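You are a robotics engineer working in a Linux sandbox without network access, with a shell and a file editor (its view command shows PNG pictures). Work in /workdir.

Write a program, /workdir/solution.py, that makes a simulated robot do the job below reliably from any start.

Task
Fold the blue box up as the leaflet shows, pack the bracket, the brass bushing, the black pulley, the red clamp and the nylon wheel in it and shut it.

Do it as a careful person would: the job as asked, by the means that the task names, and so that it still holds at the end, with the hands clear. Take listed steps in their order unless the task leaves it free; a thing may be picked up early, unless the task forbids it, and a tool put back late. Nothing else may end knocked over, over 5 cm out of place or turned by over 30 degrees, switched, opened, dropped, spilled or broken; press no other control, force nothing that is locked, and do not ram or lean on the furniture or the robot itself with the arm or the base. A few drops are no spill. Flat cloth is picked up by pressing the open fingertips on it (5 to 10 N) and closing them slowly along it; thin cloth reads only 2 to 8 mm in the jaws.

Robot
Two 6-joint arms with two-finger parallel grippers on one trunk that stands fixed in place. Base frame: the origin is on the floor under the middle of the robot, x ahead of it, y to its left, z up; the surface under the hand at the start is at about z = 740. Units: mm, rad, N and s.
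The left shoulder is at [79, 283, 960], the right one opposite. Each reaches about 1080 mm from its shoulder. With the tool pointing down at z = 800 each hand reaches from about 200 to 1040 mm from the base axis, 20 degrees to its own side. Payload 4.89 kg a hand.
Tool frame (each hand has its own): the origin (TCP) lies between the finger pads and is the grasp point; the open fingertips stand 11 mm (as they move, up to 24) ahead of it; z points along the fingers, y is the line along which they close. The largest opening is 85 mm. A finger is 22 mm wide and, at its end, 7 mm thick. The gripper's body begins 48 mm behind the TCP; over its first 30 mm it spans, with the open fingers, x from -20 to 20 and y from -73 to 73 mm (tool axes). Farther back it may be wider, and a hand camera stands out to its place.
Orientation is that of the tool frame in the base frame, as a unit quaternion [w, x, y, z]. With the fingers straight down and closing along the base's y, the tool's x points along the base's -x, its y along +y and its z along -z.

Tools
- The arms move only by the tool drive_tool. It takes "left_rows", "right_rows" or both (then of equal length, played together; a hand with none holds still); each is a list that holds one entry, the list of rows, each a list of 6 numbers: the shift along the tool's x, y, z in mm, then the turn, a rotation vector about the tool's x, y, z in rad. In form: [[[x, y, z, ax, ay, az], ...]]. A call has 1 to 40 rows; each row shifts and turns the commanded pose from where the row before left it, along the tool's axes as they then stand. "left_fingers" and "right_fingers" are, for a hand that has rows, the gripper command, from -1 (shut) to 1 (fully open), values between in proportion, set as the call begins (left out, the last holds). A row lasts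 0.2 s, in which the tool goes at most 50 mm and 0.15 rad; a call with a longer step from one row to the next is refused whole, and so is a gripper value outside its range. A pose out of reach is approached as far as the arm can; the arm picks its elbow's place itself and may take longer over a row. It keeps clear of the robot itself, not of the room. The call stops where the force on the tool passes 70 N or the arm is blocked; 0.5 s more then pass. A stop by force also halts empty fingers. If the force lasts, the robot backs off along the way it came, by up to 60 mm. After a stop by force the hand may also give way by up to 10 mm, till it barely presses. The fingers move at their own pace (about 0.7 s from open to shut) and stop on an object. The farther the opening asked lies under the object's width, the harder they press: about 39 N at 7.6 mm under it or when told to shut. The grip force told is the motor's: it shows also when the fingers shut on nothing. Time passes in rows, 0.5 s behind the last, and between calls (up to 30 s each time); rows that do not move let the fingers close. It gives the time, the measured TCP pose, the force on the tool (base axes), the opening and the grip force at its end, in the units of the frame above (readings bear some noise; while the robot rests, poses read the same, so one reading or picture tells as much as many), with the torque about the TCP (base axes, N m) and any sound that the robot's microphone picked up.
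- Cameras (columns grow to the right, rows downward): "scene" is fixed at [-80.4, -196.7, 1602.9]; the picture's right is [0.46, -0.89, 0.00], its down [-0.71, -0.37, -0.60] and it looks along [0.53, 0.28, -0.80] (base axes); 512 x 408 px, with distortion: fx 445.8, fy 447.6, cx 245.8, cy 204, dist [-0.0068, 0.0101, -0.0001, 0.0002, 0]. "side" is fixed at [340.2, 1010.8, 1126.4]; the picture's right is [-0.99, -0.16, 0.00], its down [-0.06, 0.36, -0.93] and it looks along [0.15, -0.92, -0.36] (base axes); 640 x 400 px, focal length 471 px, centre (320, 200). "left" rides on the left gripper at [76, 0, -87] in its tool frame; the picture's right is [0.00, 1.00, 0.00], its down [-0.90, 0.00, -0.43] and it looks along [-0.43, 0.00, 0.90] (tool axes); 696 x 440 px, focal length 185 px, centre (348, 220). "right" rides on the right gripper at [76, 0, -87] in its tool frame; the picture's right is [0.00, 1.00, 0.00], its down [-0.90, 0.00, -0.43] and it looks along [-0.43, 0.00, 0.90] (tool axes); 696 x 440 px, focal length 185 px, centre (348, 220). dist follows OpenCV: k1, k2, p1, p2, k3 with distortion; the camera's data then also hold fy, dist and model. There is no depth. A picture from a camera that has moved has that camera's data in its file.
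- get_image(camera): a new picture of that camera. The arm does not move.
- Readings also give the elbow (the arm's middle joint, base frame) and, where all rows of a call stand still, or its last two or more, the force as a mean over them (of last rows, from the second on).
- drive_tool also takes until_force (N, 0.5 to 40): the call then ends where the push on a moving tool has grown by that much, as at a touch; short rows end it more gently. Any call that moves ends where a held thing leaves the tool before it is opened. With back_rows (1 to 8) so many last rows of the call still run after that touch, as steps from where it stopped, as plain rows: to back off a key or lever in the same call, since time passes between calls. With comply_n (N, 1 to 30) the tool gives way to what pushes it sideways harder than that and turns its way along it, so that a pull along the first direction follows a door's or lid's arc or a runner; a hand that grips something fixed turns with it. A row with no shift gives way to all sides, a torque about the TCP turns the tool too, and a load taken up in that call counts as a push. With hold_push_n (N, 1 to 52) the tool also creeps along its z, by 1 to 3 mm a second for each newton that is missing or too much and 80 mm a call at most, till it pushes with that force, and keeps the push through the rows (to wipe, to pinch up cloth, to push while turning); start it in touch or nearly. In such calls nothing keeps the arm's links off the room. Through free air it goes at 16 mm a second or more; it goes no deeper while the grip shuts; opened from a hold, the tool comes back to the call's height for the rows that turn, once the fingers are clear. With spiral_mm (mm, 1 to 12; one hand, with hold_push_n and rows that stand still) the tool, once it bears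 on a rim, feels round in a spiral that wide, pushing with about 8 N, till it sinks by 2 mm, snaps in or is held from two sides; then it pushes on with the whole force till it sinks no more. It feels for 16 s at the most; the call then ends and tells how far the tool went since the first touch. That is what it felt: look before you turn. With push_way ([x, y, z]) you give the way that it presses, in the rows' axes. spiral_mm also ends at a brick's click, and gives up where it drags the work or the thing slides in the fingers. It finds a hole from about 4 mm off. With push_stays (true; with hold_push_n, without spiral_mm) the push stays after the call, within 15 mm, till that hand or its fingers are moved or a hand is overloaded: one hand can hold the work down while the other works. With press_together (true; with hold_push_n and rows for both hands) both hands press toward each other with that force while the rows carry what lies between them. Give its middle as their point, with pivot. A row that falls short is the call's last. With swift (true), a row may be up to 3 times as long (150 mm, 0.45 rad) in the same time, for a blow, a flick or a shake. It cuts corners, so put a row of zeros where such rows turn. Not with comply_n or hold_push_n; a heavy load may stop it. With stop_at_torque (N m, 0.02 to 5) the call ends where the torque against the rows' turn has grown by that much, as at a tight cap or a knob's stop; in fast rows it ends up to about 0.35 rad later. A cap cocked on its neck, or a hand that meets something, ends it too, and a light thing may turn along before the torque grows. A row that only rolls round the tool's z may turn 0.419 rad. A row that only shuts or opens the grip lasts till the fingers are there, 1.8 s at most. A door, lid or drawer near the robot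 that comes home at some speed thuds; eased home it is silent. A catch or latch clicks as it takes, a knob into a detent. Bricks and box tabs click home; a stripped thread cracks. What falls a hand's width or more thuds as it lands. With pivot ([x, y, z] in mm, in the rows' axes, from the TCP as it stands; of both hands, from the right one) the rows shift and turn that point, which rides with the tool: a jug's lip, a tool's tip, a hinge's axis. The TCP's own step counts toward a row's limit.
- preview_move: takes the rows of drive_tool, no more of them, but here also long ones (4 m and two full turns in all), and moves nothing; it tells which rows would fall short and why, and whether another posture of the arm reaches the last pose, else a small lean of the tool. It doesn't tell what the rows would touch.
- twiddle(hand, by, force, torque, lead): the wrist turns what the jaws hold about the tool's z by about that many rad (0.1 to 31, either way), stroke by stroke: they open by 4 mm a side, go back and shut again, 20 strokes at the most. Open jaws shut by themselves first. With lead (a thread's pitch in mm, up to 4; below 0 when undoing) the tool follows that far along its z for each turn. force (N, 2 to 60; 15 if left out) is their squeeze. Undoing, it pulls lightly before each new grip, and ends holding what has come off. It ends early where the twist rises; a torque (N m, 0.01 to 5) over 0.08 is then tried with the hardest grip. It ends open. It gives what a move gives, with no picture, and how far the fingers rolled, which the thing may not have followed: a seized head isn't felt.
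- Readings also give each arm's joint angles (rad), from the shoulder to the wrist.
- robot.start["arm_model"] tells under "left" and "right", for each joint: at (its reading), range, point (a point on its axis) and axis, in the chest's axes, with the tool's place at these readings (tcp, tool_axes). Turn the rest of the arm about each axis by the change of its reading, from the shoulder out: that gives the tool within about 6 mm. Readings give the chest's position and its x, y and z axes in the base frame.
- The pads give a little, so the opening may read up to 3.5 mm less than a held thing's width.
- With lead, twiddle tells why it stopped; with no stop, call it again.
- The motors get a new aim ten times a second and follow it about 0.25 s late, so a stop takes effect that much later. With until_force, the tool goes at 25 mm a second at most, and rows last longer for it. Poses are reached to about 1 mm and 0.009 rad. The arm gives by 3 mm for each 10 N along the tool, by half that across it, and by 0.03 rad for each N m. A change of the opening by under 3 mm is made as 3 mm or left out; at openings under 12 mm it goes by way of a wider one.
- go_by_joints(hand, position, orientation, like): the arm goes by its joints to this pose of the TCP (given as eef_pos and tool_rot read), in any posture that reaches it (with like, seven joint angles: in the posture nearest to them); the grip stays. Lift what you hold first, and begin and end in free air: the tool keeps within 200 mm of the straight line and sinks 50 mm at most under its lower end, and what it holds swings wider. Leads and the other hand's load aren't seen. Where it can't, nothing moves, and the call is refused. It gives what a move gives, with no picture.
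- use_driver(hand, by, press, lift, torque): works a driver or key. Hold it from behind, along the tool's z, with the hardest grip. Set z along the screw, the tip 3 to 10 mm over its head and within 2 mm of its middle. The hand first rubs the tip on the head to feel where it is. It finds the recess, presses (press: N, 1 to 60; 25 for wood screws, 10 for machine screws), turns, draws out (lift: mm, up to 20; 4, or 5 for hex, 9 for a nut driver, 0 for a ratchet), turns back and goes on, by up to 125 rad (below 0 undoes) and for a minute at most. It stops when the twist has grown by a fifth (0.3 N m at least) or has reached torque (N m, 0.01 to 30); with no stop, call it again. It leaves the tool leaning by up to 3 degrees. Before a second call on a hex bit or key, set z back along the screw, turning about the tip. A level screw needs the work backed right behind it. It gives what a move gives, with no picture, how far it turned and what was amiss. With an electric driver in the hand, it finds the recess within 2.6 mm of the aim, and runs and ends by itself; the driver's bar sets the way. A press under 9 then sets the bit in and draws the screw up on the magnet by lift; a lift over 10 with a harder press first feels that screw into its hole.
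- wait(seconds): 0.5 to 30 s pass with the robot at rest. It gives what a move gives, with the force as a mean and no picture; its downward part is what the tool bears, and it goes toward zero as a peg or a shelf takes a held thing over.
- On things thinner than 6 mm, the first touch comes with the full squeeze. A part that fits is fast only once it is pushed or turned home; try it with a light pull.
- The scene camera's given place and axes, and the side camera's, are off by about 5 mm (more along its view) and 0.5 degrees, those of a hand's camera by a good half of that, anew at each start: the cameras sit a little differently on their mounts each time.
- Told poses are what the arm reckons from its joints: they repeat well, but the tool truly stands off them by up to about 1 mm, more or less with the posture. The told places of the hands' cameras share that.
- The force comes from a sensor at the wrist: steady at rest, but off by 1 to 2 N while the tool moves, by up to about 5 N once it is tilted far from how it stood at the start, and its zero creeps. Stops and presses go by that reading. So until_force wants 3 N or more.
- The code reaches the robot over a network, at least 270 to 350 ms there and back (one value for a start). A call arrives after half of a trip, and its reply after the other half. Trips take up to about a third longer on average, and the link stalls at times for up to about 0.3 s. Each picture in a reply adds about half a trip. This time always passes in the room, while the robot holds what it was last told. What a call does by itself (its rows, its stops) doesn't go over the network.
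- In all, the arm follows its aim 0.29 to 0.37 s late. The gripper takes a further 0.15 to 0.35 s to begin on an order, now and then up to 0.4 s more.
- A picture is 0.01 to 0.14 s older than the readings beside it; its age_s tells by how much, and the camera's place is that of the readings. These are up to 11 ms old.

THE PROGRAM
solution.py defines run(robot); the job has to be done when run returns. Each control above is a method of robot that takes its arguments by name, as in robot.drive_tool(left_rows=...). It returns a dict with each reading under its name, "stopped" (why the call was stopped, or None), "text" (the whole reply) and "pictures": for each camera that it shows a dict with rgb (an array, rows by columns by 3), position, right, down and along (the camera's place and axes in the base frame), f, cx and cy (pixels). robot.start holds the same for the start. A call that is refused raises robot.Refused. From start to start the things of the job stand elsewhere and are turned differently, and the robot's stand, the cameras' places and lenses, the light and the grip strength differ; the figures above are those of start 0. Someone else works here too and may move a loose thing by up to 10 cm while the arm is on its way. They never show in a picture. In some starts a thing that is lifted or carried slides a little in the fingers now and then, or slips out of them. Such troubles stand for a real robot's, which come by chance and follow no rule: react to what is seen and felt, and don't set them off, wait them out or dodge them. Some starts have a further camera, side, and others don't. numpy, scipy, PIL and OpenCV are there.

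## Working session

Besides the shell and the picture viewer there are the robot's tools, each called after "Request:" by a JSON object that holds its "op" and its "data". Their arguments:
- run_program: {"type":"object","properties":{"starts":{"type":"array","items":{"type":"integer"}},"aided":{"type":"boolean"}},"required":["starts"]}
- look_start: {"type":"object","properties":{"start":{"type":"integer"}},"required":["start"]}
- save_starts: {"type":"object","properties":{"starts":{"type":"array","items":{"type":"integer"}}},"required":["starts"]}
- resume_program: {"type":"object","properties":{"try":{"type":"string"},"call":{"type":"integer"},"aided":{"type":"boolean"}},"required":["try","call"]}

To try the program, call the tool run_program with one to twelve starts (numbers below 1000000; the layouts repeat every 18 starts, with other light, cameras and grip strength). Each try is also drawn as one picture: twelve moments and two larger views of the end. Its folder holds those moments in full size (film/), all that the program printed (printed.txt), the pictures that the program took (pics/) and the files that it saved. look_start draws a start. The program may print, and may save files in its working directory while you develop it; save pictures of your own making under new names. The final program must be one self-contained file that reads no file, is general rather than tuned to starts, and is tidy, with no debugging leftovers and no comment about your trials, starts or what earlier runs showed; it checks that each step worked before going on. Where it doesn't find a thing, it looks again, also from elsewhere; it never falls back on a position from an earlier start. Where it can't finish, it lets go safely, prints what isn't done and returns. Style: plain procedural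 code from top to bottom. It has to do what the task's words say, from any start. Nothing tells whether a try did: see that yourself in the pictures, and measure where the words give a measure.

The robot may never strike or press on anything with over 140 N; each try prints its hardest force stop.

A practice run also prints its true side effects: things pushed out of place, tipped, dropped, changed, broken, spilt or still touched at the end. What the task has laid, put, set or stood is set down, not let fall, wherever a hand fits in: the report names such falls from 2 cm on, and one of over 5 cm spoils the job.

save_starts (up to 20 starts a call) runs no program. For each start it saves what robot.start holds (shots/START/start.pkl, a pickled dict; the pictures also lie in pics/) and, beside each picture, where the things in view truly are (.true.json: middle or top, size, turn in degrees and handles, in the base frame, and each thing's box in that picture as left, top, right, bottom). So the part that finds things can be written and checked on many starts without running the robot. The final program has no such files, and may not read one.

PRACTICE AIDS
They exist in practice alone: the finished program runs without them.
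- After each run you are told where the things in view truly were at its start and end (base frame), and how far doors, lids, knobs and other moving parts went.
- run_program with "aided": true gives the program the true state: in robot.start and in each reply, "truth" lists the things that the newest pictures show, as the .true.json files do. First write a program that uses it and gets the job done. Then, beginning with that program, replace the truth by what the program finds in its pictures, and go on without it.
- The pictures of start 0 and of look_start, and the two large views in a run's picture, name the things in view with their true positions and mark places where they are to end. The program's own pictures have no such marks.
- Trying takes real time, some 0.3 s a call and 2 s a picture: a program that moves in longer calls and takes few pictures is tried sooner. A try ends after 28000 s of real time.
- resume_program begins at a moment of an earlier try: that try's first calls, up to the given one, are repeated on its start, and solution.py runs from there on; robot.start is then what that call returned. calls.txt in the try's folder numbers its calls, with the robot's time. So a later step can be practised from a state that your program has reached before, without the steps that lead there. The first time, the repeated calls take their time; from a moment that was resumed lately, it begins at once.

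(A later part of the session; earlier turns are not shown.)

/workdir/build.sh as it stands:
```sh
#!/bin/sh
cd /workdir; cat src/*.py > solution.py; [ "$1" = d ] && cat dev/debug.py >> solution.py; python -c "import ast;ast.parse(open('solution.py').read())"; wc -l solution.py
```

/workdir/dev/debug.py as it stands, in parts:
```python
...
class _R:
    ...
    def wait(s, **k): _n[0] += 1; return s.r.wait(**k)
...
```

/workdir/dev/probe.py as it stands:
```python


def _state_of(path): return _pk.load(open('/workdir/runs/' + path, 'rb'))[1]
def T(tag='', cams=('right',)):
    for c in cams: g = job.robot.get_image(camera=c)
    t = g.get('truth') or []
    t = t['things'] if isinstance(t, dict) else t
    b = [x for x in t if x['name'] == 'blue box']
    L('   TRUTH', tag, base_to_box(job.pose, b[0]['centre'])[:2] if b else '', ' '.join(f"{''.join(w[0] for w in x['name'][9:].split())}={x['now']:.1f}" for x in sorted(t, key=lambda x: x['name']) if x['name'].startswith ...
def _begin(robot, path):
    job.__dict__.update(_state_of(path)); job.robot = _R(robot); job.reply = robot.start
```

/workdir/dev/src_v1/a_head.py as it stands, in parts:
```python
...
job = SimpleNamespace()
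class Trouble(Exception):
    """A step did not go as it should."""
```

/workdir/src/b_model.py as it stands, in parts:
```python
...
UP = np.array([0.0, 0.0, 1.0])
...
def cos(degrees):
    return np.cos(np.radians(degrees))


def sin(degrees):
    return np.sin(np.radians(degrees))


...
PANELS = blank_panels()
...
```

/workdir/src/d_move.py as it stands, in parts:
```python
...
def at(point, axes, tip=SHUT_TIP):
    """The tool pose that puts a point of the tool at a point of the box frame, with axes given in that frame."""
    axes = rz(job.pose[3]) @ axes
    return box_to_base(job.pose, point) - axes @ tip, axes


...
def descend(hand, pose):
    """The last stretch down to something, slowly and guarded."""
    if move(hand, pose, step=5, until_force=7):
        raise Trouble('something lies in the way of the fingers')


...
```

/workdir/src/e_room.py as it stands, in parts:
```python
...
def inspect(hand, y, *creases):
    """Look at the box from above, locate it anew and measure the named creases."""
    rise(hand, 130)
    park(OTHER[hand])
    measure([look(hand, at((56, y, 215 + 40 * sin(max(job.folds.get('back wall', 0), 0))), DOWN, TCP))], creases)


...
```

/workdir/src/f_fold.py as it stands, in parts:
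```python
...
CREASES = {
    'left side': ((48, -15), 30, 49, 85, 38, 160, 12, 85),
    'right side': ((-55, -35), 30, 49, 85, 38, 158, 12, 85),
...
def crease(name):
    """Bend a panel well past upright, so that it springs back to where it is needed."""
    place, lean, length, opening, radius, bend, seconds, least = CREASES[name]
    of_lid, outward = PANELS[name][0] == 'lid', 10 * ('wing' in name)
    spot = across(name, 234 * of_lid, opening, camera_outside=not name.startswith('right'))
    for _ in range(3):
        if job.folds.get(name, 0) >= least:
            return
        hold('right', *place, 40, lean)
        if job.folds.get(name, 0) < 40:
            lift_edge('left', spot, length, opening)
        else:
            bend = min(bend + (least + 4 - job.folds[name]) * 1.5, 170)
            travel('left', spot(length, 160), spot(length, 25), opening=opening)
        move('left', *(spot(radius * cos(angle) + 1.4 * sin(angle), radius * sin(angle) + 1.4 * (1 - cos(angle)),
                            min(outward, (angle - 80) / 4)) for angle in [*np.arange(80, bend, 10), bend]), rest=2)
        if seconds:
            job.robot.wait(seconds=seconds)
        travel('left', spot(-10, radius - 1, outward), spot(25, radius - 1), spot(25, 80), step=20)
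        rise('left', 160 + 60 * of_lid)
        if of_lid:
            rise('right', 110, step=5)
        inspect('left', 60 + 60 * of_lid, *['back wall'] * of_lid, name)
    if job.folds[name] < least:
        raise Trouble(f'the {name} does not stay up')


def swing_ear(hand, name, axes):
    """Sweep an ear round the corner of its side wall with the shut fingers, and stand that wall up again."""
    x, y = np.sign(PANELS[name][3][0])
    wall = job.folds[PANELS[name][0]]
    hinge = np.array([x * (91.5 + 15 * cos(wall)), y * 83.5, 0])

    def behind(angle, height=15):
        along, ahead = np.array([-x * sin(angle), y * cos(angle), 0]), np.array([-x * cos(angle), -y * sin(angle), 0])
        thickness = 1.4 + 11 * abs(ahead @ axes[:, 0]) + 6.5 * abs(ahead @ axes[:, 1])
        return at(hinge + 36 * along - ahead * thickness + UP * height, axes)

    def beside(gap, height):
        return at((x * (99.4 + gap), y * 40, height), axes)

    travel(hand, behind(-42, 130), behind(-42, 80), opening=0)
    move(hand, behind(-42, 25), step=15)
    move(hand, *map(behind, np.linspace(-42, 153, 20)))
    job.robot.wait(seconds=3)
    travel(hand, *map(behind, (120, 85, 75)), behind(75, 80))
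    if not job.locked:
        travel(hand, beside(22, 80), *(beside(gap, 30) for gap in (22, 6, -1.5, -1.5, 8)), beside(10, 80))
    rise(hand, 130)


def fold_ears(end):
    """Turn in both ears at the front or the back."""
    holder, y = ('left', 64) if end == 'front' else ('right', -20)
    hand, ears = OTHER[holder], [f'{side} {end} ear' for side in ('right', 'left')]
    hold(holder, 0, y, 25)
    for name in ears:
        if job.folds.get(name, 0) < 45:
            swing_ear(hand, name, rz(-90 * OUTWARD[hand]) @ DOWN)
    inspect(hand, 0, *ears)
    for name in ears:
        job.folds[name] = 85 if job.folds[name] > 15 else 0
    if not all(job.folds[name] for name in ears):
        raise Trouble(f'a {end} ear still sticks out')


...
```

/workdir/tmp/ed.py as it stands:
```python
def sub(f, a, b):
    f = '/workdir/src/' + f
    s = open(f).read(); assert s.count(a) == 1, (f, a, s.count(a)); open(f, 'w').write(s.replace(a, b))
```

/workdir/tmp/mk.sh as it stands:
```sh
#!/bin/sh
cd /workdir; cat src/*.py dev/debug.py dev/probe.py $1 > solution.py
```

```bash
cd /workdir && python - <<'E'
import sys; sys.path.insert(0,'tmp')
from ed import sub
sub('f_fold.py', '''and stand that wall up again."""
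    x, y = np.sign(PANELS[name][3][0])
    wall = job.folds[PANELS[name][0]]
    hinge = np.array([x * (91.5 + 15 * cos(wall)), y * 83.5, 0])

    def behind(angle, height=15):
        along, ahead = np.array([-x * sin(angle), y * cos(angle), 0]), np.array([-x * cos(angle), -y * sin(angle), 0])
        thickness = 1.4 + 11 * abs(ahead @ axes[:, 0]) + 6.5 * abs(ahead @ axes[:, 1])
        return at(hinge + 36 * along - ahead * thickness + UP * height, axes)
''', '''and stand that wall up again.

    The fingers begin low and far out on the ear: a wall that is pushed over jams the ear's tip on the card."""
    x, y = np.sign(PANELS[name][3][0])

    def behind(angle, above=0):
        radius, height = (np.interp(angle, (30, 120), ends) for ends in ((52, 36), (10, 15)))
        along, ahead = np.array([-x * sin(angle), y * cos(angle), 0]), np.array([-x * cos(angle), -y * sin(angle), 0])
        thickness = 1.4 + 11 * abs(ahead @ axes[:, 0]) + 6.5 * abs(ahead @ axes[:, 1])
        return at((x * 91.5, y * 83.5, height + above) + radius * along - ahead * thickness, axes)
''')
sub('f_fold.py', '''    travel(hand, behind(-42, 130), behind(-42, 80), opening=0)
    move(hand, behind(-42, 25), step=15)
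    move(hand, *map(behind, np.linspace(-42, 153, 20)))
    job.robot.wait(seconds=3)
    travel(hand, *map(behind, (120, 85, 75)), behind(75, 80))
''', '''    travel(hand, behind(-60, 120), behind(-60, 55), opening=0)
    descend(hand, behind(-60))
    if move(hand, *map(behind, np.linspace(-60, 153, 22)), until_force=10):
        raise Trouble(f'the {name} is stuck')
    job.robot.wait(seconds=3)
    travel(hand, *map(behind, (120, 85, 75)), behind(75, 65))
''')
sub('f_fold.py', '''    for name in ears:
        job.folds[name] = 85 if job.folds[name] > 15 else 0
    if not all(job.folds[name] for name in ears):
        raise Trouble(f'a {end} ear still sticks out')
''', '''    job.folds.update({name: min(job.folds[name], 85) for name in ears})
    if min(job.folds[name] for name in ears) < 60:
        raise Trouble(f'a {end} ear still sticks out')
''')
sub('f_fold.py', "if job.folds.get(name, 0) < 45:\n            swing_ear", "if job.folds.get(name, 0) < 60:\n            swing_ear")
sub('f_fold.py', """        inspect('left', 60 + 60 * of_lid, *['back wall'] * of_lid, name)
""", """        inspect('left', 60 + 60 * of_lid, *['back wall'] * of_lid, name)
        job.folds[name] = min(job.folds[name], 90)
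""")
sub('f_fold.py', "49, 85, 38, 160, 12, 85)", "49, 85, 38, 159, 12, 85)")
E
cat > tmp/x1.py <<'E'
_tr = travel
def travel(hand, *a, **k):
    _tr(hand, *a, **k)
_mv = move
def move(hand, *poses, **k):
    if len(poses) == 22:
        for i in range(0, 22, 2):
            r = _mv(hand, *poses[i:i + 2], **k); T(f'sweep {-60 + 213 / 21 * (i + 1):.0f}', (hand,))
            if r: return r
        return False
    return _mv(hand, *poses, **k)
def run(robot):
    _begin(robot, '072_start203/snap_96.pkl')
    job.folds.update({'left side': 90, 'right side': 88})
    fold_ears('front')
E
tmp/mk.sh tmp/x1.py
```

```text
(no output)
```

Request:
{"op": "resume_program", "data": {"try": "072_start203", "call": 96, "aided": true}}

```text
start 203: the program ran to its end; ended at 367 s after 63 calls; force stops 0; side effects: none; picture: runs/074_start203/film.png
truly, at the start (base frame, mm): blue box middle [419.0, 66.0, 741.0], turned -21.0 degrees; bracket middle [596.0, -117.0, 749.0], turned -3.0 degrees; blue box inside top [420.0, 68.0, 743.0], turned -21.0 degrees; brass bushing middle [340.0, -178.0, 750.0], turned 9.0 degrees; black pulley middle [590.0, -31.0, 749.0], turned 64.0 degrees; red clamp middle [502.0, -207.0, 749.0], turned 112.0 degrees; nylon wheel middle [509.0, -341.0, 750.0], turned 2.0 degrees; blue box right back ear middle [567.0, 128.0, 741.0], turned to 0.0 degrees (shut 90.0, open 0.0); blue box right side middle [528.0, 24.0, 741.0], turned to 0.0 degrees (shut 90.0, open 0.0); blue box back wall middle [459.0, 170.0, 741.0], turned to -0.0 degrees (shut 90.0, open 0.0); box leaflet middle [790.0, 138.0, 873.0], turned -100.0 degrees; blue box right lid wing middle [598.0, 234.0, 741.0], turned to 0.0 degrees (shut 90.0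, open 0.0); blue box lid middle [498.0, 269.0, 741.0], turned to 0.0 degrees (shut 90.0, open 0.0); blue box right front ear middle [487.0, -81.0, 741.0], turned to -0.0 degrees (shut 90.0, open 0.0); blue box front wall middle [379.0, -38.0, 741.0], turned to -0.0 degrees (shut 90.0, open 0.0); blue box left back ear middle [351.0, 211.0, 741.0], turned to 0.0 degrees (shut 90.0, open 0.0)
truly, at the end (base frame, mm): blue box middle [425.0, 81.0, 741.0], turned -26.0 degrees; bracket middle [596.0, -117.0, 749.0], turned -3.0 degrees; blue box inside top [426.0, 82.0, 743.0], turned -26.0 degrees; brass bushing middle [340.0, -178.0, 750.0], turned 9.0 degrees; black pulley middle [658.0, -167.0, 749.0], turned 64.0 degrees; red clamp middle [502.0, -207.0, 749.0], turned 112.0 degrees; nylon wheel middle [509.0, -341.0, 750.0], turned 2.0 degrees; blue box right side middle [508.0, 40.0, 766.0], turned to 87.7 degrees (shut 90.0, open 0.0); blue box right front ear middle [444.0, -22.0, 767.0], turned to 89.3 degrees (shut 90.0, open 0.0); blue box right back ear middle [562.0, 136.0, 766.0], turned to -12.7 degrees (shut 90.0, open 0.0); blue box left front ear middle [332.0, 33.0, 765.0], turned to 88.5 degrees (shut 90.0, open 0.0); blue box left side middle [343.0, 121.0, 766.0], turned to 91.5 degrees (shut 90.0, open 0.0); blue box front wall middle [375.0, -19.0, 742.0], turned to 0.1 degrees (shut 90.0, open 0.0); blue box back wall middle [474.0, 181.0, 742.0], turned to 0.0 degrees (shut 90.0, open 0.0); blue box wall top middle [363.0, -44.0, 742.0], turned to 0.3 degrees (shut 90.0, open 0.0); blue box left back ear middle [380.0, 223.0, 766.0], turned to -27.9 degrees (shut 90.0, open 0.0)
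truly, parts that move: blue box right back ear turns from 90 (shut) to 0 (open) degrees: 0 at the start, -27.9 to 0.1 on the way, -12.7 at the end; blue box right side turns from 90 (shut) to 0 (open) degrees: 0 at the start, 0 to 146.8 on the way, 87.7 at the end; blue box back wall turns from 90 (shut) to 0 (open) degrees: -0 at the start, -0 to 0.2 on the way, 0 at the end; blue box right lid wing turns from 90 (shut) to 0 (open) degrees: 0 at the start, 0 to 0.2 on the way, 0.2 at the end; blue box lid turns from 90 (shut) to 0 (open) degrees: 0 at the start, -0.2 to 0.1 on the way, -0 at the end; blue box right front ear turns from 90 (shut) to 0 (open) degrees: -0 at the start, -27.9 to 154.1 on the way, 89.3 at the end; blue box front wall turns from 90 (shut) to 0 (open) degrees: -0 at the start, -0 to 0.1 on the way, 0.1 at the end; blue box left back ear turns from 90 (shut) to 0 (open) degrees: 0 at the start, -52.7 to 0 on the way, -27.9 at the end
```

```bash
cd /workdir && grep -vE "PIC" runs/074_start203/log.txt | cut -c1-170
```

```text
#1 263s fold_ears>hold L [ 0.2 54.3 32.3] F [-1.3  3.6  2.6] w 0.0   
#2 266s fold_ears>hold>descend L [ 0.1 54.4 10.5] F [-1.2  2.5  2.2] w 0.0   
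#3 268s fold_ears>hold>press L [ 0.1 54.4  7.2] F [-4.9  0.  25. ] w 0.0   
#4 272s fold_ears>swing_ear R [142.4 -97.1  64.7] F [ 0.8 -0.7 -0.1] w 0.0   
#5 275s fold_ears>swing_ear>descend R [142.8 -96.5  10.1] F [ 0.6 -0.9  0.4] w 0.0   
#6 277s fold_ears>swing_ear R [ 139.8 -106.    10. ] F [ 0.5 -0.5  0.2] w 0.0   
   TRUTH sweep -50 [-0.8 -0.1] ls=87.9 rs=87.4
#8 279s fold_ears>swing_ear R [ 127.8 -122.1    9.8] F [ 0.1 -0.7  0.4] w 0.0   
   TRUTH sweep -30 [-0.8 -0.1] ls=87.9 rs=87.4
#10 282s fold_ears>swing_ear R [ 108.8 -133.1   10. ] F [ 1.3 -0.5 -0.2] w 0.0   
   TRUTH sweep -9 [-0.8 -0.1] ls=87.9 rs=87.4
#12 285s fold_ears>swing_ear R [  91.1 -136.1   10.3] F [ 1.4 -1.2 -0.3] w 0.0   
   TRUTH sweep 11 [-0.8 -0.1] ls=87.9 rfe=16.6 rs=91.2
#14 287s fold_ears>swing_ear R [  75.2 -134.6   10.3] F [ 1.4 -0.6  0. ] w 0.0   
   TRUTH sweep 31 [-0.8 -0.1] ls=87.9 rfe=33.7 rs=91.4
#16 289s fold_ears>swing_ear R [  62.  -124.5   11.5] F [ 1.3 -1.4  0.1] w 0.0   
   TRUTH sweep 52 [0.1 0.4] ls=87.9 rfe=52.3 rs=90.4
#18 292s fold_ears>swing_ear R [  52.9 -110.4   12. ] F [ 1.2 -1.4  0. ] w 0.0   
   TRUTH sweep 72 [0.1 0.4] ls=87.9 rfe=71.6 rs=89.6
#20 294s fold_ears>swing_ear R [ 49.3 -94.7  13.6] F [ 0.8 -1.6  0.1] w 0.0   
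   TRUTH sweep 92 [0.1 0.4] ls=87.9 rfe=91.5 rs=88.0
#22 296s fold_ears>swing_ear R [ 51.4 -82.1  15.3] F [ 0.3 -1.3  0.2] w 0.0   
   TRUTH sweep 112 [0.1 0.4] ls=87.9 rfe=111.7 rs=85.8
#24 298s fold_ears>swing_ear R [ 55.3 -69.2  15.1] F [-0.  -1.9  0.5] w 0.0   
   TRUTH sweep 133 [0.1 0.4] ls=87.9 rfe=132.5 rs=85.2
#26 301s fold_ears>swing_ear R [ 63.7 -56.8  14.7] F [-0.2 -1.6  0.6] w 0.0   
   TRUTH sweep 153 [0.1 0.4] ls=87.9 rfe=154.0 rs=82.4
#29 307s fold_ears>swing_ear R [  52.4 -108.1   77.8] F [ 0.5 -0.8  0.4] w 0.0   
#30 311s fold_ears>swing_ear R [109.2 -40.   80.8] F [-0.  -1.1  0.1] w 0.0   
#31 312s fold_ears>swing_ear>rise R [108.8 -40.2 129.9] F [ 0.7 -0.9  0.2] w 0.0   
#32 315s fold_ears>swing_ear R [-144.2  -97.6   64.8] F [ 0.7 -0.7  0.6] w 0.0   
#33 319s fold_ears>swing_ear>descend R [-144.4  -97.1    9.8] F [ 0.7 -0.4  0.8] w 0.0   
#34 320s fold_ears>swing_ear R [-141.5 -105.8    9.9] F [ 0.4 -0.4  0.5] w 0.0   
   TRUTH sweep -50 [-1.2  0.8] ls=87.8 rs=87.7
#36 323s fold_ears>swing_ear R [-128.6 -121.9    9.9] F [ 0.5 -0.5  0.7] w 0.0   
   TRUTH sweep -30 [-1.2  0.8] ls=87.8 rs=87.7
#38 325s fold_ears>swing_ear R [-109.9 -133.    10.1] F [ 0.4 -0.6  0.3] w 0.0   
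   TRUTH sweep -9 [-1.2  0.8] lfe=1.6 ls=88.1 rs=87.7
#40 328s fold_ears>swing_ear R [ -92.2 -136.4   10.2] F [ 0.2 -0.9  0.6] w 0.0   
   TRUTH sweep 11 [-1.2  0.8] lfe=20.2 ls=89.6 rs=87.7
#42 330s fold_ears>swing_ear R [ -76.  -133.8    9.7] F [-0.4 -1.   0.2] w 0.0   
   TRUTH sweep 31 [-1.2  0.8] lfe=35.8 ls=91.3 rs=87.7
#44 333s fold_ears>swing_ear R [ -62.5 -123.9   11.1] F [ 0.  -1.2  0.6] w 0.0   
   TRUTH sweep 52 [-1.2  0.8] lfe=53.0 ls=90.3 rs=87.7
#46 335s fold_ears>swing_ear R [ -54.  -110.5   12.2] F [ 0.4 -2.1  0.5] w 0.0   
   TRUTH sweep 72 [-1.2  0.8] lfe=70.9 ls=89.6 rs=87.7
#48 337s fold_ears>swing_ear R [-50.9 -94.5  13.8] F [ 0.3 -1.7  0. ] w 0.0   
   TRUTH sweep 92 [-1.2  0.8] lfe=90.0 ls=88.1 rfe=89.3 rs=87.7
#50 340s fold_ears>swing_ear R [-52.5 -82.2  15. ] F [ 0.6 -1.6  0.1] w 0.0   
   TRUTH sweep 112 [-1.2  0.8] lfe=108.2 ls=86.5 rfe=89.3 rs=87.7
#52 342s fold_ears>swing_ear R [-56.1 -69.1  15. ] F [ 0.9 -1.8  0.3] w 0.0   
   TRUTH sweep 133 [-1.2  0.8] lfe=129.2 ls=86.2 rs=87.7
#54 344s fold_ears>swing_ear R [-65.  -56.8  14.8] F [ 1.3 -1.2  0.7] w 0.0   
   TRUTH sweep 153 [-1.2  0.8] lfe=152.7 ls=84.7 rfe=89.3 rs=87.7
#57 351s fold_ears>swing_ear R [ -53.5 -108.    78. ] F [ 0.6 -0.7  0.1] w 0.0   
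#58 354s fold_ears>swing_ear R [-110.4  -40.3   79.6] F [ 0.7 -0.9  0.3] w 0.0   
#59 356s fold_ears>swing_ear>rise R [-110.3  -40.2  130.5] F [ 0.7 -0.9  0.1] w 0.0   
#60 358s fold_ears>inspect>park>rise L [  0.3 142.9 151.6] F [-0.8  1.8  2.4] w 0.0   
#61 362s fold_ears>inspect>park L [-137.6  401.6  314.3] F [0.  1.1 0.7] w 0.0   
#62 366s fold_ears>inspect>look R [ 55.3   0.6 204.5] F [ 0.3 -1.2 -0.1] w 85.2   
== inspect right right front ear left front ear [95.0, 100.0] [425.2  80.2 740.6 -26.4] err [ 0.2 -0.8 -0.4] true rfe=89 rbe=-13 rs=88 lbe=-28 ls=92 lfe=88
```

```bash
cd /workdir && ./build.sh d
```

```text
1323 solution.py
```

Request:
{"op": "run_program", "data": {"starts": [201,202,205,206,212,213,214,215,216,217,218,219], "aided": true}}

```text
start 201: the program ran to its end; ended at 973 s after 352 calls; force stops 0; side effects: none; picture: runs/075_start201/film.png
truly, at the start (base frame, mm): blue box middle [536.0, 132.0, 741.0], turned -12.0 degrees; bracket middle [490.0, -230.0, 749.0], turned -62.0 degrees; blue box inside top [536.0, 134.0, 743.0], turned -12.0 degrees; brass bushing middle [616.0, -291.0, 750.0], turned -84.0 degrees; black pulley middle [579.0, -208.0, 749.0], turned 100.0 degrees; red clamp middle [414.0, -160.0, 749.0], turned 107.0 degrees; nylon wheel middle [361.0, -27.0, 750.0], turned 13.0 degrees; blue box front wall middle [513.0, 23.0, 741.0], turned to -0.0 degrees (shut 90.0, open 0.0); blue box right side middle [650.0, 108.0, 741.0], turned to 0.0 degrees (shut 90.0, open 0.0); blue box back wall middle [559.0, 241.0, 741.0], turned to -0.0 degrees (shut 90.0, open 0.0); blue box wall top middle [507.0, -4.0, 741.0], turned to -0.0 degrees (shut 90.0, open 0.0); blue box left side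 middle [422.0, 156.0, 741.0], turned to 0.0 degrees (shut 90.0, open 0.0); blue box right front ear middle [626.0, -2.0, 741.0], turned to -0.0 degrees (shut 90.0, open 0.0); blue box inner wall middle [501.0, -31.0, 741.0], turned to -0.0 degrees (shut 90.0, open 0.0); blue box right back ear middle [672.0, 216.0, 741.0], turned to 0.0 degrees (shut 90.0, open 0.0); box leaflet middle [800.0, 172.0, 873.0], turned -96.0 degrees
truly, at the end (base frame, mm): blue box middle [497.0, 117.0, 741.0], turned -9.0 degrees; bracket middle [502.0, 151.0, 752.0], turned -8.0 degrees; blue box inside top [497.0, 119.0, 743.0], turned -9.0 degrees; brass bushing middle [446.0, 160.0, 753.0], turned -135.0 degrees; black pulley middle [457.0, 97.0, 752.0], turned 101.0 degrees; red clamp middle [554.0, 142.0, 752.0], turned 171.0 degrees; nylon wheel middle [528.0, 85.0, 753.0], turned 13.0 degrees; black thumb nut middle [570.0, 578.0, 754.0], turned -90.0 degrees; green work shirt middle [635.0, -594.0, 781.0], its own corners (two of the hem, then the upper outer ends) [[499.0, -550.0, 742.0], [635.0, -576.0, 741.0], [549.0, -671.0, 743.0], [565.0, -515.0, 741.0]], the middle of its top edge [774.0, -603.0, 749.0], 13% lying open; bronze half nut middle [618.0, 578.0, 761.0], turned -90.0 degrees; black thumb nut middle [570.0, 638.0, 754.0], turned -90.0 degrees; bronze half nut middle [618.0, 638.0, 761.0], turned -90.0 degrees; brass thumb nut middle [570.0, 698.0, 754.0], turned -90.0 degrees; wing lock screw middle [618.0, 698.0, 766.0], turned -90.0 degrees; short lead screw middle [668.0, 668.0, 763.0], turned 180.0 degrees; long lead screw middle [714.0, 668.0, 763.0], turned 180.0 degrees
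truly, parts that move: blue box front wall turns from 90 (shut) to 0 (open) degrees: -0 at the start, -0 to 90.9 on the way, 89.4 at the end; blue box right side turns from 90 (shut) to 0 (open) degrees: 0 at the start, 0 to 152.3 on the way, 90.5 at the end; blue box back wall turns from 90 (shut) to 0 (open) degrees: -0 at the start, -0.1 to 90.6 on the way, 87.6 at the end; blue box wall top turns from 90 (shut) to 0 (open) degrees: -0 at the start, -0 to 98.5 on the way, 89.9 at the end; blue box left side turns from 90 (shut) to 0 (open) degrees: 0 at the start, 0 to 152.7 on the way, 90.5 at the end; blue box right front ear turns from 90 (shut) to 0 (open) degrees: -0 at the start, -50.4 to 152.2 on the way, 89.6 at the end; blue box inner wall turns from 90 (shut) to 0 (open) degrees: -0 at the start, -0 to 106.5 on the way, 89.3 at the end; blue box right back ear turns from 90 (shut) to 0 (open) degrees: 0 at the start, -50.4 to 160.2 on the way, 91.6 at the end
The box is folded, packed and shut.

start 202: the program ran to its end; ended at 1117 s after 409 calls; force stops 0; side effects: none; picture: runs/075_start202/film.png
truly, at the start (base frame, mm): blue box middle [655.0, 92.0, 741.0], turned 50.0 degrees; bracket middle [892.0, -226.0, 749.0], turned 87.0 degrees; blue box inside top [653.0, 93.0, 743.0], turned 50.0 degrees; brass bushing middle [759.0, -152.0, 750.0], turned -108.0 degrees; black pulley middle [968.0, 106.0, 749.0], turned -72.0 degrees; red clamp middle [828.0, -190.0, 749.0], turned 113.0 degrees; nylon wheel middle [850.0, -56.0, 750.0], turned 55.0 degrees; blue box right back ear middle [644.0, 252.0, 741.0], turned to 0.0 degrees (shut 90.0, open 0.0); blue box right lid wing middle [554.0, 315.0, 741.0], turned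 to 0.0 degrees (shut 90.0, open 0.0); blue box left front ear middle [666.0, -69.0, 741.0], turned to -0.0 degrees (shut 90.0, open 0.0); blue box back wall middle [569.0, 164.0, 741.0], turned to -0.0 degrees (shut 90.0, open 0.0); blue box lid middle [488.0, 232.0, 741.0], turned to 0.0 degrees (shut 90.0, open 0.0); blue box right side middle [729.0, 181.0, 741.0], turned to 0.0 degrees (shut 90.0, open 0.0); blue box left side middle [580.0, 3.0, 741.0], turned to 0.0 degrees (shut 90.0, open 0.0); blue box lid flap middle [410.0, 297.0, 741.0], turned to 0.0 degrees (shut 90.0, open 0.0); bronze half nut middle [453.0, 492.0, 761.0], turned -45.0 degrees
truly, at the end (base frame, mm): blue box middle [674.0, 67.0, 741.0], turned 19.0 degrees; bracket middle [662.0, 101.0, 752.0], turned 19.0 degrees; blue box inside top [674.0, 68.0, 743.0], turned 19.0 degrees; brass bushing middle [608.0, 83.0, 753.0], turned -108.0 degrees; black pulley middle [649.0, 32.0, 752.0], turned -93.0 degrees; red clamp middle [715.0, 119.0, 752.0], turned -162.0 degrees; nylon wheel middle [715.0, 55.0, 753.0], turned 54.0 degrees; bronze half nut middle [453.0, 492.0, 761.0], turned -45.0 degrees; bronze half nut middle [410.0, 535.0, 761.0], turned -45.0 degrees; black thumb nut middle [419.0, 458.0, 754.0], turned -45.0 degrees; short lead screw middle [425.0, 591.0, 763.0], turned -135.0 degrees; black thumb nut middle [376.0, 501.0, 754.0], turned -45.0 degrees; long lead screw middle [457.0, 624.0, 763.0], turned -135.0 degrees; graduated collar middle [614.0, 648.0, 783.0], turned -45.0 degrees; slide parts board middle [454.0, 621.0, 766.0], turned -45.0 degrees; brass thumb nut middle [334.0, 543.0, 754.0], turned -45.0 degrees
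truly, parts that move: blue box right back ear turns from 90 (shut) to 0 (open) degrees: 0 at the start, -57 to 160.2 on the way, 91.7 at the end; blue box right lid wing turns from 90 (shut) to 0 (open) degrees: 0 at the start, 0 to 162.6 on the way, 96.3 at the end; blue box left front ear turns from 90 (shut) to 0 (open) degrees: -0 at the start, -44.2 to 151.4 on the way, 89.6 at the end; blue box back wall turns from 90 (shut) to 0 (open) degrees: -0 at the start, -0.1 to 90.6 on the way, 87.6 at the end; blue box lid turns from 90 (shut) to 0 (open) degrees: 0 at the start, -1.7 to 93.6 on the way, 93.6 at the end; blue box right side turns from 90 (shut) to 0 (open) degrees: 0 at the start, 0 to 154.2 on the way, 91.3 at the end; blue box left side turns from 90 (shut) to 0 (open) degrees: 0 at the start, 0 to 150.5 on the way, 90.3 at the end; blue box lid flap turns from 90 (shut) to 0 (open) degrees: 0 at the start, -1.3 to 125.7 on the way, 86.1 at the end
While measuring the cameras: the nylon wheel is not in the fingers
The box is folded, packed and shut.

start 205: the program ran to its end; ended at 954 s after 344 calls; force stops 0; side effects: none; picture: runs/075_start205/film.png
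truly, at the start (base frame, mm): blue box middle [488.0, 173.0, 741.0], turned 0.0 degrees; bracket middle [604.0, -251.0, 749.0], turned -141.0 degrees; blue box inside top [488.0, 175.0, 743.0], turned 0.0 degrees; brass bushing middle [520.0, -115.0, 750.0], turned -24.0 degrees; black pulley middle [683.0, 27.0, 749.0], turned -100.0 degrees; red clamp middle [420.0, -113.0, 749.0], turned -100.0 degrees; nylon wheel middle [623.0, -101.0, 750.0], turned -8.0 degrees; box leaflet middle [837.0, 302.0, 873.0], turned -86.0 degrees; blue box right back ear middle [604.0, 284.0, 741.0], turned to 0.0 degrees (shut 90.0, open 0.0); blue box right lid wing middle [594.0, 394.0, 741.0], turned to 0.0 degrees (shut 90.0, open 0.0); blue box back wall middle [488.0, 285.0, 741.0], turned to -0.0 degrees (shut 90.0, open 0.0); blue box right side middle [604.0, 173.0, 741.0], turned to 0.0 degrees (shut 90.0, open 0.0); blue box lid middle [488.0, 391.0, 741.0], turned to 0.0 degrees (shut 90.0, open 0.0); blue box lid flap middle [489.0, 492.0, 741.0], turned to 0.0 degrees (shut 90.0, open 0.0); blue box inner wall middle [487.0, 7.0, 741.0], turned to -0.0 degrees (shut 90.0, open 0.0); blue box left back ear middle [372.0, 284.0, 741.0], turned to 0.0 degrees (shut 90.0, open 0.0)
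truly, at the end (base frame, mm): blue box middle [535.0, 144.0, 741.0], turned 0.0 degrees; bracket middle [536.0, 181.0, 752.0], turned 179.0 degrees; blue box inside top [535.0, 146.0, 743.0], turned 0.0 degrees; brass bushing middle [479.0, 181.0, 753.0], turned -23.0 degrees; black pulley middle [499.0, 121.0, 752.0], turned -103.0 degrees; red clamp middle [590.0, 181.0, 752.0], turned 179.0 degrees; nylon wheel middle [571.0, 120.0, 753.0], turned -8.0 degrees; green work shirt middle [685.0, -544.0, 781.0], its own corners (two of the hem, then the upper outer ends) [[549.0, -500.0, 742.0], [685.0, -526.0, 741.0], [599.0, -621.0, 743.0], [615.0, -465.0, 741.0]], the middle of its top edge [824.0, -553.0, 749.0], 13% lying open; black thumb nut middle [620.0, 628.0, 754.0], turned -90.0 degrees; bronze half nut middle [668.0, 628.0, 761.0], turned -90.0 degrees; black thumb nut middle [620.0, 688.0, 754.0], turned -90.0 degrees; bronze half nut middle [668.0, 688.0, 761.0], turned -90.0 degrees; blue box back wall middle [536.0, 232.0, 766.0], turned to 87.6 degrees (shut 90.0, open 0.0); blue box left back ear middle [472.0, 227.0, 765.0], turned to 91.6 degrees (shut 90.0, open 0.0); brass thumb nut middle [620.0, 748.0, 754.0], turned -90.0 degrees; blue box right back ear middle [599.0, 227.0, 765.0], turned to 91.1 degrees (shut 90.0, open 0.0)
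truly, parts that move: blue box right back ear turns from 90 (shut) to 0 (open) degrees: 0 at the start, -42.5 to 159.5 on the way, 91.1 at the end; blue box right lid wing turns from 90 (shut) to 0 (open) degrees: 0 at the start, 0 to 160 on the way, 94.7 at the end; blue box back wall turns from 90 (shut) to 0 (open) degrees: -0 at the start, -0.1 to 90.6 on the way, 87.6 at the end; blue box right side turns from 90 (shut) to 0 (open) degrees: 0 at the start, 0 to 150.2 on the way, 91 at the end; blue box lid turns from 90 (shut) to 0 (open) degrees: 0 at the start, -1.2 to 93 on the way, 93 at the end; blue box lid flap turns from 90 (shut) to 0 (open) degrees: 0 at the start, -1.6 to 125.4 on the way, 86.8 at the end; blue box inner wall turns from 90 (shut) to 0 (open) degrees: -0 at the start, -0 to 107.8 on the way, 89.8 at the end; blue box left back ear turns from 90 (shut) to 0 (open) degrees: 0 at the start, -52.1 to 160.9 on the way, 91.6 at the end
The box is folded, packed and shut.

start 206: the program ran to its end; ended at 1070 s after 402 calls; force stops 0; side effects: none; picture: runs/075_start206/film.png
truly, at the start (base frame, mm): blue box middle [404.0, 252.0, 741.0], turned 9.0 degrees; bracket middle [357.0, -180.0, 749.0], turned -155.0 degrees; blue box inside top [403.0, 254.0, 743.0], turned 9.0 degrees; brass bushing middle [584.0, -53.0, 750.0], turned -174.0 degrees; black pulley middle [505.0, -139.0, 749.0], turned 21.0 degrees; red clamp middle [497.0, -22.0, 749.0], turned -148.0 degrees; nylon wheel middle [389.0, -15.0, 750.0], turned -59.0 degrees; box leaflet middle [785.0, 228.0, 873.0], turned -76.0 degrees; blue box right back ear middle [501.0, 380.0, 741.0], turned to 0.0 degrees (shut 90.0, open 0.0);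 blue box right side middle [518.0, 270.0, 741.0], turned to 0.0 degrees (shut 90.0, open 0.0); blue box right lid wing middle [474.0, 487.0, 741.0], turned to 0.0 degrees (shut 90.0, open 0.0); green work shirt middle [535.0, -444.0, 781.0], its own corners (two of the hem, then the upper outer ends) [[399.0, -400.0, 742.0], [535.0, -426.0, 741.0], [449.0, -521.0, 743.0], [465.0, -365.0, 741.0]], the middle of its top edge [674.0, -453.0, 749.0], 13% lying open; blue box right front ear middle [536.0, 159.0, 741.0], turned to -0.0 degrees (shut 90.0, open 0.0); blue box back wall middle [386.0, 362.0, 741.0], turned to -0.0 degrees (shut 90.0, open 0.0); blue box inner wall middle [430.0, 88.0, 741.0], turned to -0.0 degrees (shut 90.0, open 0.0); graduated collar middle [742.0, 724.0, 783.0], turned -90.0 degrees
truly, at the end (base frame, mm): blue box middle [539.0, 52.0, 741.0], turned 12.0 degrees; bracket middle [532.0, 88.0, 752.0], turned -168.0 degrees; blue box inside top [538.0, 53.0, 743.0], turned 12.0 degrees; brass bushing middle [475.0, 77.0, 753.0], turned -172.0 degrees; black pulley middle [509.0, 21.0, 752.0], turned 25.0 degrees; red clamp middle [586.0, 99.0, 752.0], turned -168.0 degrees; nylon wheel middle [578.0, 35.0, 753.0], turned -61.0 degrees; green work shirt middle [535.0, -444.0, 781.0], its own corners (two of the hem, then the upper outer ends) [[399.0, -400.0, 742.0], [535.0, -426.0, 741.0], [449.0, -521.0, 743.0], [465.0, -365.0, 741.0]], the middle of its top edge [674.0, -453.0, 749.0], 13% lying open; bronze half nut middle [518.0, 728.0, 761.0], turned -90.0 degrees; black thumb nut middle [470.0, 728.0, 754.0], turned -90.0 degrees; bronze half nut middle [518.0, 788.0, 761.0], turned -90.0 degrees; black thumb nut middle [470.0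, 788.0, 754.0], turned -90.0 degrees
truly, parts that move: blue box right back ear turns from 90 (shut) to 0 (open) degrees: 0 at the start, -44.4 to 158.4 on the way, 91.5 at the end; blue box right side turns from 90 (shut) to 0 (open) degrees: 0 at the start, 0 to 150.7 on the way, 91.1 at the end; blue box right lid wing turns from 90 (shut) to 0 (open) degrees: 0 at the start, 0 to 159.8 on the way, 94.6 at the end; blue box right front ear turns from 90 (shut) to 0 (open) degrees: -0 at the start, -44.4 to 156.7 on the way, 89.6 at the end; blue box back wall turns from 90 (shut) to 0 (open) degrees: -0 at the start, -0 to 90.6 on the way, 87.9 at the end; blue box inner wall turns from 90 (shut) to 0 (open) degrees: -0 at the start, -0 to 107.3 on the way, 90.6 at the end; blue box lid turns from 90 (shut) to 0 (open) degrees: 0 at the start, -1.5 to 94.2 on the way, 94.2 at the end; blue box lid flap turns from 90 (shut) to 0 (open) degrees: 0 at the start, -1.4 to 124.9 on the way, 85.6 at the end
The box is folded, packed and shut.

start 212: the program ran to its end; ended at 1067 s after 395 calls; force stops 0; side effects: none; picture: runs/075_start212/film.png
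truly, at the start (base frame, mm): blue box middle [496.0, 172.0, 741.0], turned 31.0 degrees; bracket middle [623.0, -171.0, 749.0], turned 126.0 degrees; blue box inside top [495.0, 174.0, 743.0], turned 31.0 degrees; brass bushing middle [531.0, -102.0, 750.0], turned 6.0 degrees; black pulley middle [465.0, -81.0, 749.0], turned 65.0 degrees; red clamp middle [699.0, -61.0, 749.0], turned -93.0 degrees; nylon wheel middle [638.0, -45.0, 750.0], turned 27.0 degrees; blue box right side middle [596.0, 231.0, 741.0], turned to 0.0 degrees (shut 90.0, open 0.0); blue box right front ear middle [653.0, 134.0, 741.0], turned to -0.0 degrees (shut 90.0, open 0.0); blue box right back ear middle [540.0, 326.0, 741.0], turned to 0.0 degrees (shut 90.0, open 0.0); blue box front wall middle [553.0, 76.0, 741.0], turned to -0.0 degrees (shut 90.0, open 0.0); box leaflet middle [848.0, 123.0, 873.0], turned -85.0 degrees; blue box back wall middle [439.0, 268.0, 741.0], turned to -0.0 degrees (shut 90.0, open 0.0); blue box wall top middle [567.0, 52.0, 741.0], turned to -0.0 degrees (shut 90.0, open 0.0); blue box inner wall middle [581.0, 29.0, 741.0], turned to -0.0 degrees (shut 90.0, open 0.0); blue box right lid wing middle [475.0, 416.0, 741.0], turned to 0.0 degrees (shut 90.0, open 0.0)
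truly, at the end (base frame, mm): blue box middle [529.0, 137.0, 741.0], turned -7.0 degrees; bracket middle [535.0, 173.0, 752.0], turned 173.0 degrees; blue box inside top [529.0, 139.0, 743.0], turned -7.0 degrees; brass bushing middle [475.0, 180.0, 753.0], turned 15.0 degrees; black pulley middle [490.0, 118.0, 752.0], turned 68.0 degrees; red clamp middle [588.0, 167.0, 752.0], turned -7.0 degrees; nylon wheel middle [560.0, 109.0, 753.0], turned 30.0 degrees; green work shirt middle [685.0, -544.0, 781.0], its own corners (two of the hem, then the upper outer ends) [[549.0, -500.0, 742.0], [685.0, -526.0, 741.0], [599.0, -621.0, 743.0], [615.0, -465.0, 741.0]], the middle of its top edge [824.0, -553.0, 749.0], 13% lying open; black thumb nut middle [620.0, 628.0, 754.0], turned -90.0 degrees; bronze half nut middle [668.0, 628.0, 761.0], turned -90.0 degrees; black thumb nut middle [620.0, 688.0, 754.0], turned -90.0 degrees; bronze half nut middle [668.0, 688.0, 761.0], turned -90.0 degrees; blue box left back ear middle [476.0, 226.0, 765.0], turned to 92.1 degrees (shut 90.0, open 0.0); blue box back wall middle [540.0, 224.0, 766.0], turned to 87.7 degrees (shut 90.0, open 0.0); brass thumb nut middle [620.0, 748.0, 754.0], turned -90.0 degrees; wing lock screw middle [668.0, 748.0, 766.0], turned -90.0 degrees
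truly, parts that move: blue box right side turns from 90 (shut) to 0 (open) degrees: 0 at the start, 0 to 150.4 on the way, 91.1 at the end; blue box right front ear turns from 90 (shut) to 0 (open) degrees: -0 at the start, -43.8 to 152.8 on the way, 89.6 at the end; blue box right back ear turns from 90 (shut) to 0 (open) degrees: 0 at the start, -43.8 to 160.7 on the way, 92 at the end; blue box front wall turns from 90 (shut) to 0 (open) degrees: -0 at the start, -0 to 90.9 on the way, 89.4 at the end; blue box back wall turns from 90 (shut) to 0 (open) degrees: -0 at the start, -0.1 to 90.6 on the way, 87.7 at the end; blue box wall top turns from 90 (shut) to 0 (open) degrees: -0 at the start, -0 to 98.9 on the way, 90.2 at the end; blue box inner wall turns from 90 (shut) to 0 (open) degrees: -0 at the start, -0 to 107.6 on the way, 88.9 at the end; blue box right lid wing turns from 90 (shut) to 0 (open) degrees: 0 at the start, -0.1 to 162 on the way, 95.9 at the end
The box is folded, packed and shut.

start 213: the program ran to its end; ended at 988 s after 367 calls; force stops 0; side effects: none; picture: runs/075_start213/film.png
truly, at the start (base frame, mm): blue box middle [442.0, 57.0, 741.0], turned 17.0 degrees; bracket middle [575.0, -322.0, 749.0], turned 100.0 degrees; blue box inside top [442.0, 59.0, 743.0], turned 17.0 degrees; brass bushing middle [402.0, -227.0, 750.0], turned 17.0 degrees; black pulley middle [431.0, -345.0, 749.0], turned 81.0 degrees; red clamp middle [679.0, -221.0, 749.0], turned -67.0 degrees; nylon wheel middle [592.0, -164.0, 750.0], turned -112.0 degrees; box leaflet middle [759.0, 108.0, 873.0], turned -91.0 degrees; blue box right side middle [553.0, 90.0, 741.0], turned to 0.0 degrees (shut 90.0, open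 0.0); blue box right front ear middle [586.0, -18.0, 741.0], turned to -0.0 degrees (shut 90.0, open 0.0); blue box right back ear middle [522.0, 196.0, 741.0], turned to 0.0 degrees (shut 90.0, open 0.0); blue box front wall middle [474.0, -50.0, 741.0], turned to -0.0 degrees (shut 90.0, open 0.0); blue box wall top middle [482.0, -76.0, 741.0], turned to -0.0 degrees (shut 90.0, open 0.0); green work shirt middle [635.0, -644.0, 781.0], its own corners (two of the hem, then the upper outer ends) [[499.0, -600.0, 742.0], [635.0, -626.0, 741.0], [549.0, -720.0, 743.0], [565.0, -565.0, 741.0]], the middle of its top edge [774.0, -653.0, 749.0], 13% lying open; blue box inner wall middle [490.0, -103.0, 741.0], turned to -0.0 degrees (shut 90.0, open 0.0); blue box back wall middle [410.0, 164.0, 741.0], turned to -0.0 degrees (shut 90.0, open 0.0)
truly, at the end (base frame, mm): blue box middle [479.0, -3.0, 741.0], turned 0.0 degrees; bracket middle [479.0, 35.0, 752.0], turned 180.0 degrees; blue box inside top [479.0, -1.0, 743.0], turned 0.0 degrees; brass bushing middle [422.0, 34.0, 753.0], turned 23.0 degrees; black pulley middle [445.0, -26.0, 752.0], turned 75.0 degrees; red clamp middle [533.0, 35.0, 752.0], turned 1.0 degrees; nylon wheel middle [514.0, -25.0, 753.0], turned -112.0 degrees; black thumb nut middle [570.0, 528.0, 754.0], turned -90.0 degrees; bronze half nut middle [618.0, 528.0, 761.0], turned -90.0 degrees; black thumb nut middle [570.0, 588.0, 754.0], turned -90.0 degrees; bronze half nut middle [618.0, 588.0, 761.0], turned -90.0 degrees; green work shirt middle [635.0, -644.0, 781.0], its own corners (two of the hem, then the upper outer ends) [[499.0, -600.0, 742.0], [635.0, -626.0, 741.0], [549.0, -720.0, 743.0], [565.0, -565.0, 741.0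]], the middle of its top edge [774.0, -653.0, 749.0], 13% lying open; brass thumb nut middle [570.0, 648.0, 754.0], turned -90.0 degrees; wing lock screw middle [618.0, 648.0, 766.0], turned -90.0 degrees; short lead screw middle [668.0, 618.0, 763.0], turned 180.0 degrees; long lead screw middle [714.0, 618.0, 763.0], turned 180.0 degrees
truly, parts that move: blue box right side turns from 90 (shut) to 0 (open) degrees: 0 at the start, 0 to 149.7 on the way, 91 at the end; blue box right front ear turns from 90 (shut) to 0 (open) degrees: -0 at the start, -40.7 to 154.4 on the way, 89.6 at the end; blue box right back ear turns from 90 (shut) to 0 (open) degrees: 0 at the start, -40.6 to 160.4 on the way, 89.6 at the end; blue box front wall turns from 90 (shut) to 0 (open) degrees: -0 at the start, -0.1 to 90.9 on the way, 89.4 at the end; blue box wall top turns from 90 (shut) to 0 (open) degrees: -0 at the start, -0 to 98.8 on the way, 90.3 at the end; blue box inner wall turns from 90 (shut) to 0 (open) degrees: -0 at the start, -0 to 106.3 on the way, 88.8 at the end; blue box back wall turns from 90 (shut) to 0 (open) degrees: -0 at the start, -0.1 to 90.6 on the way, 87.6 at the end; blue box lid flap turns from 90 (shut) to 0 (open) degrees: 0 at the start, -1.4 to 124.1 on the way, 85.4 at the end
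The box is folded, packed and shut.

start 214: the program ran to its end; ended at 1127 s after 415 calls; force stops 0; side effects: none; picture: runs/075_start214/film.png
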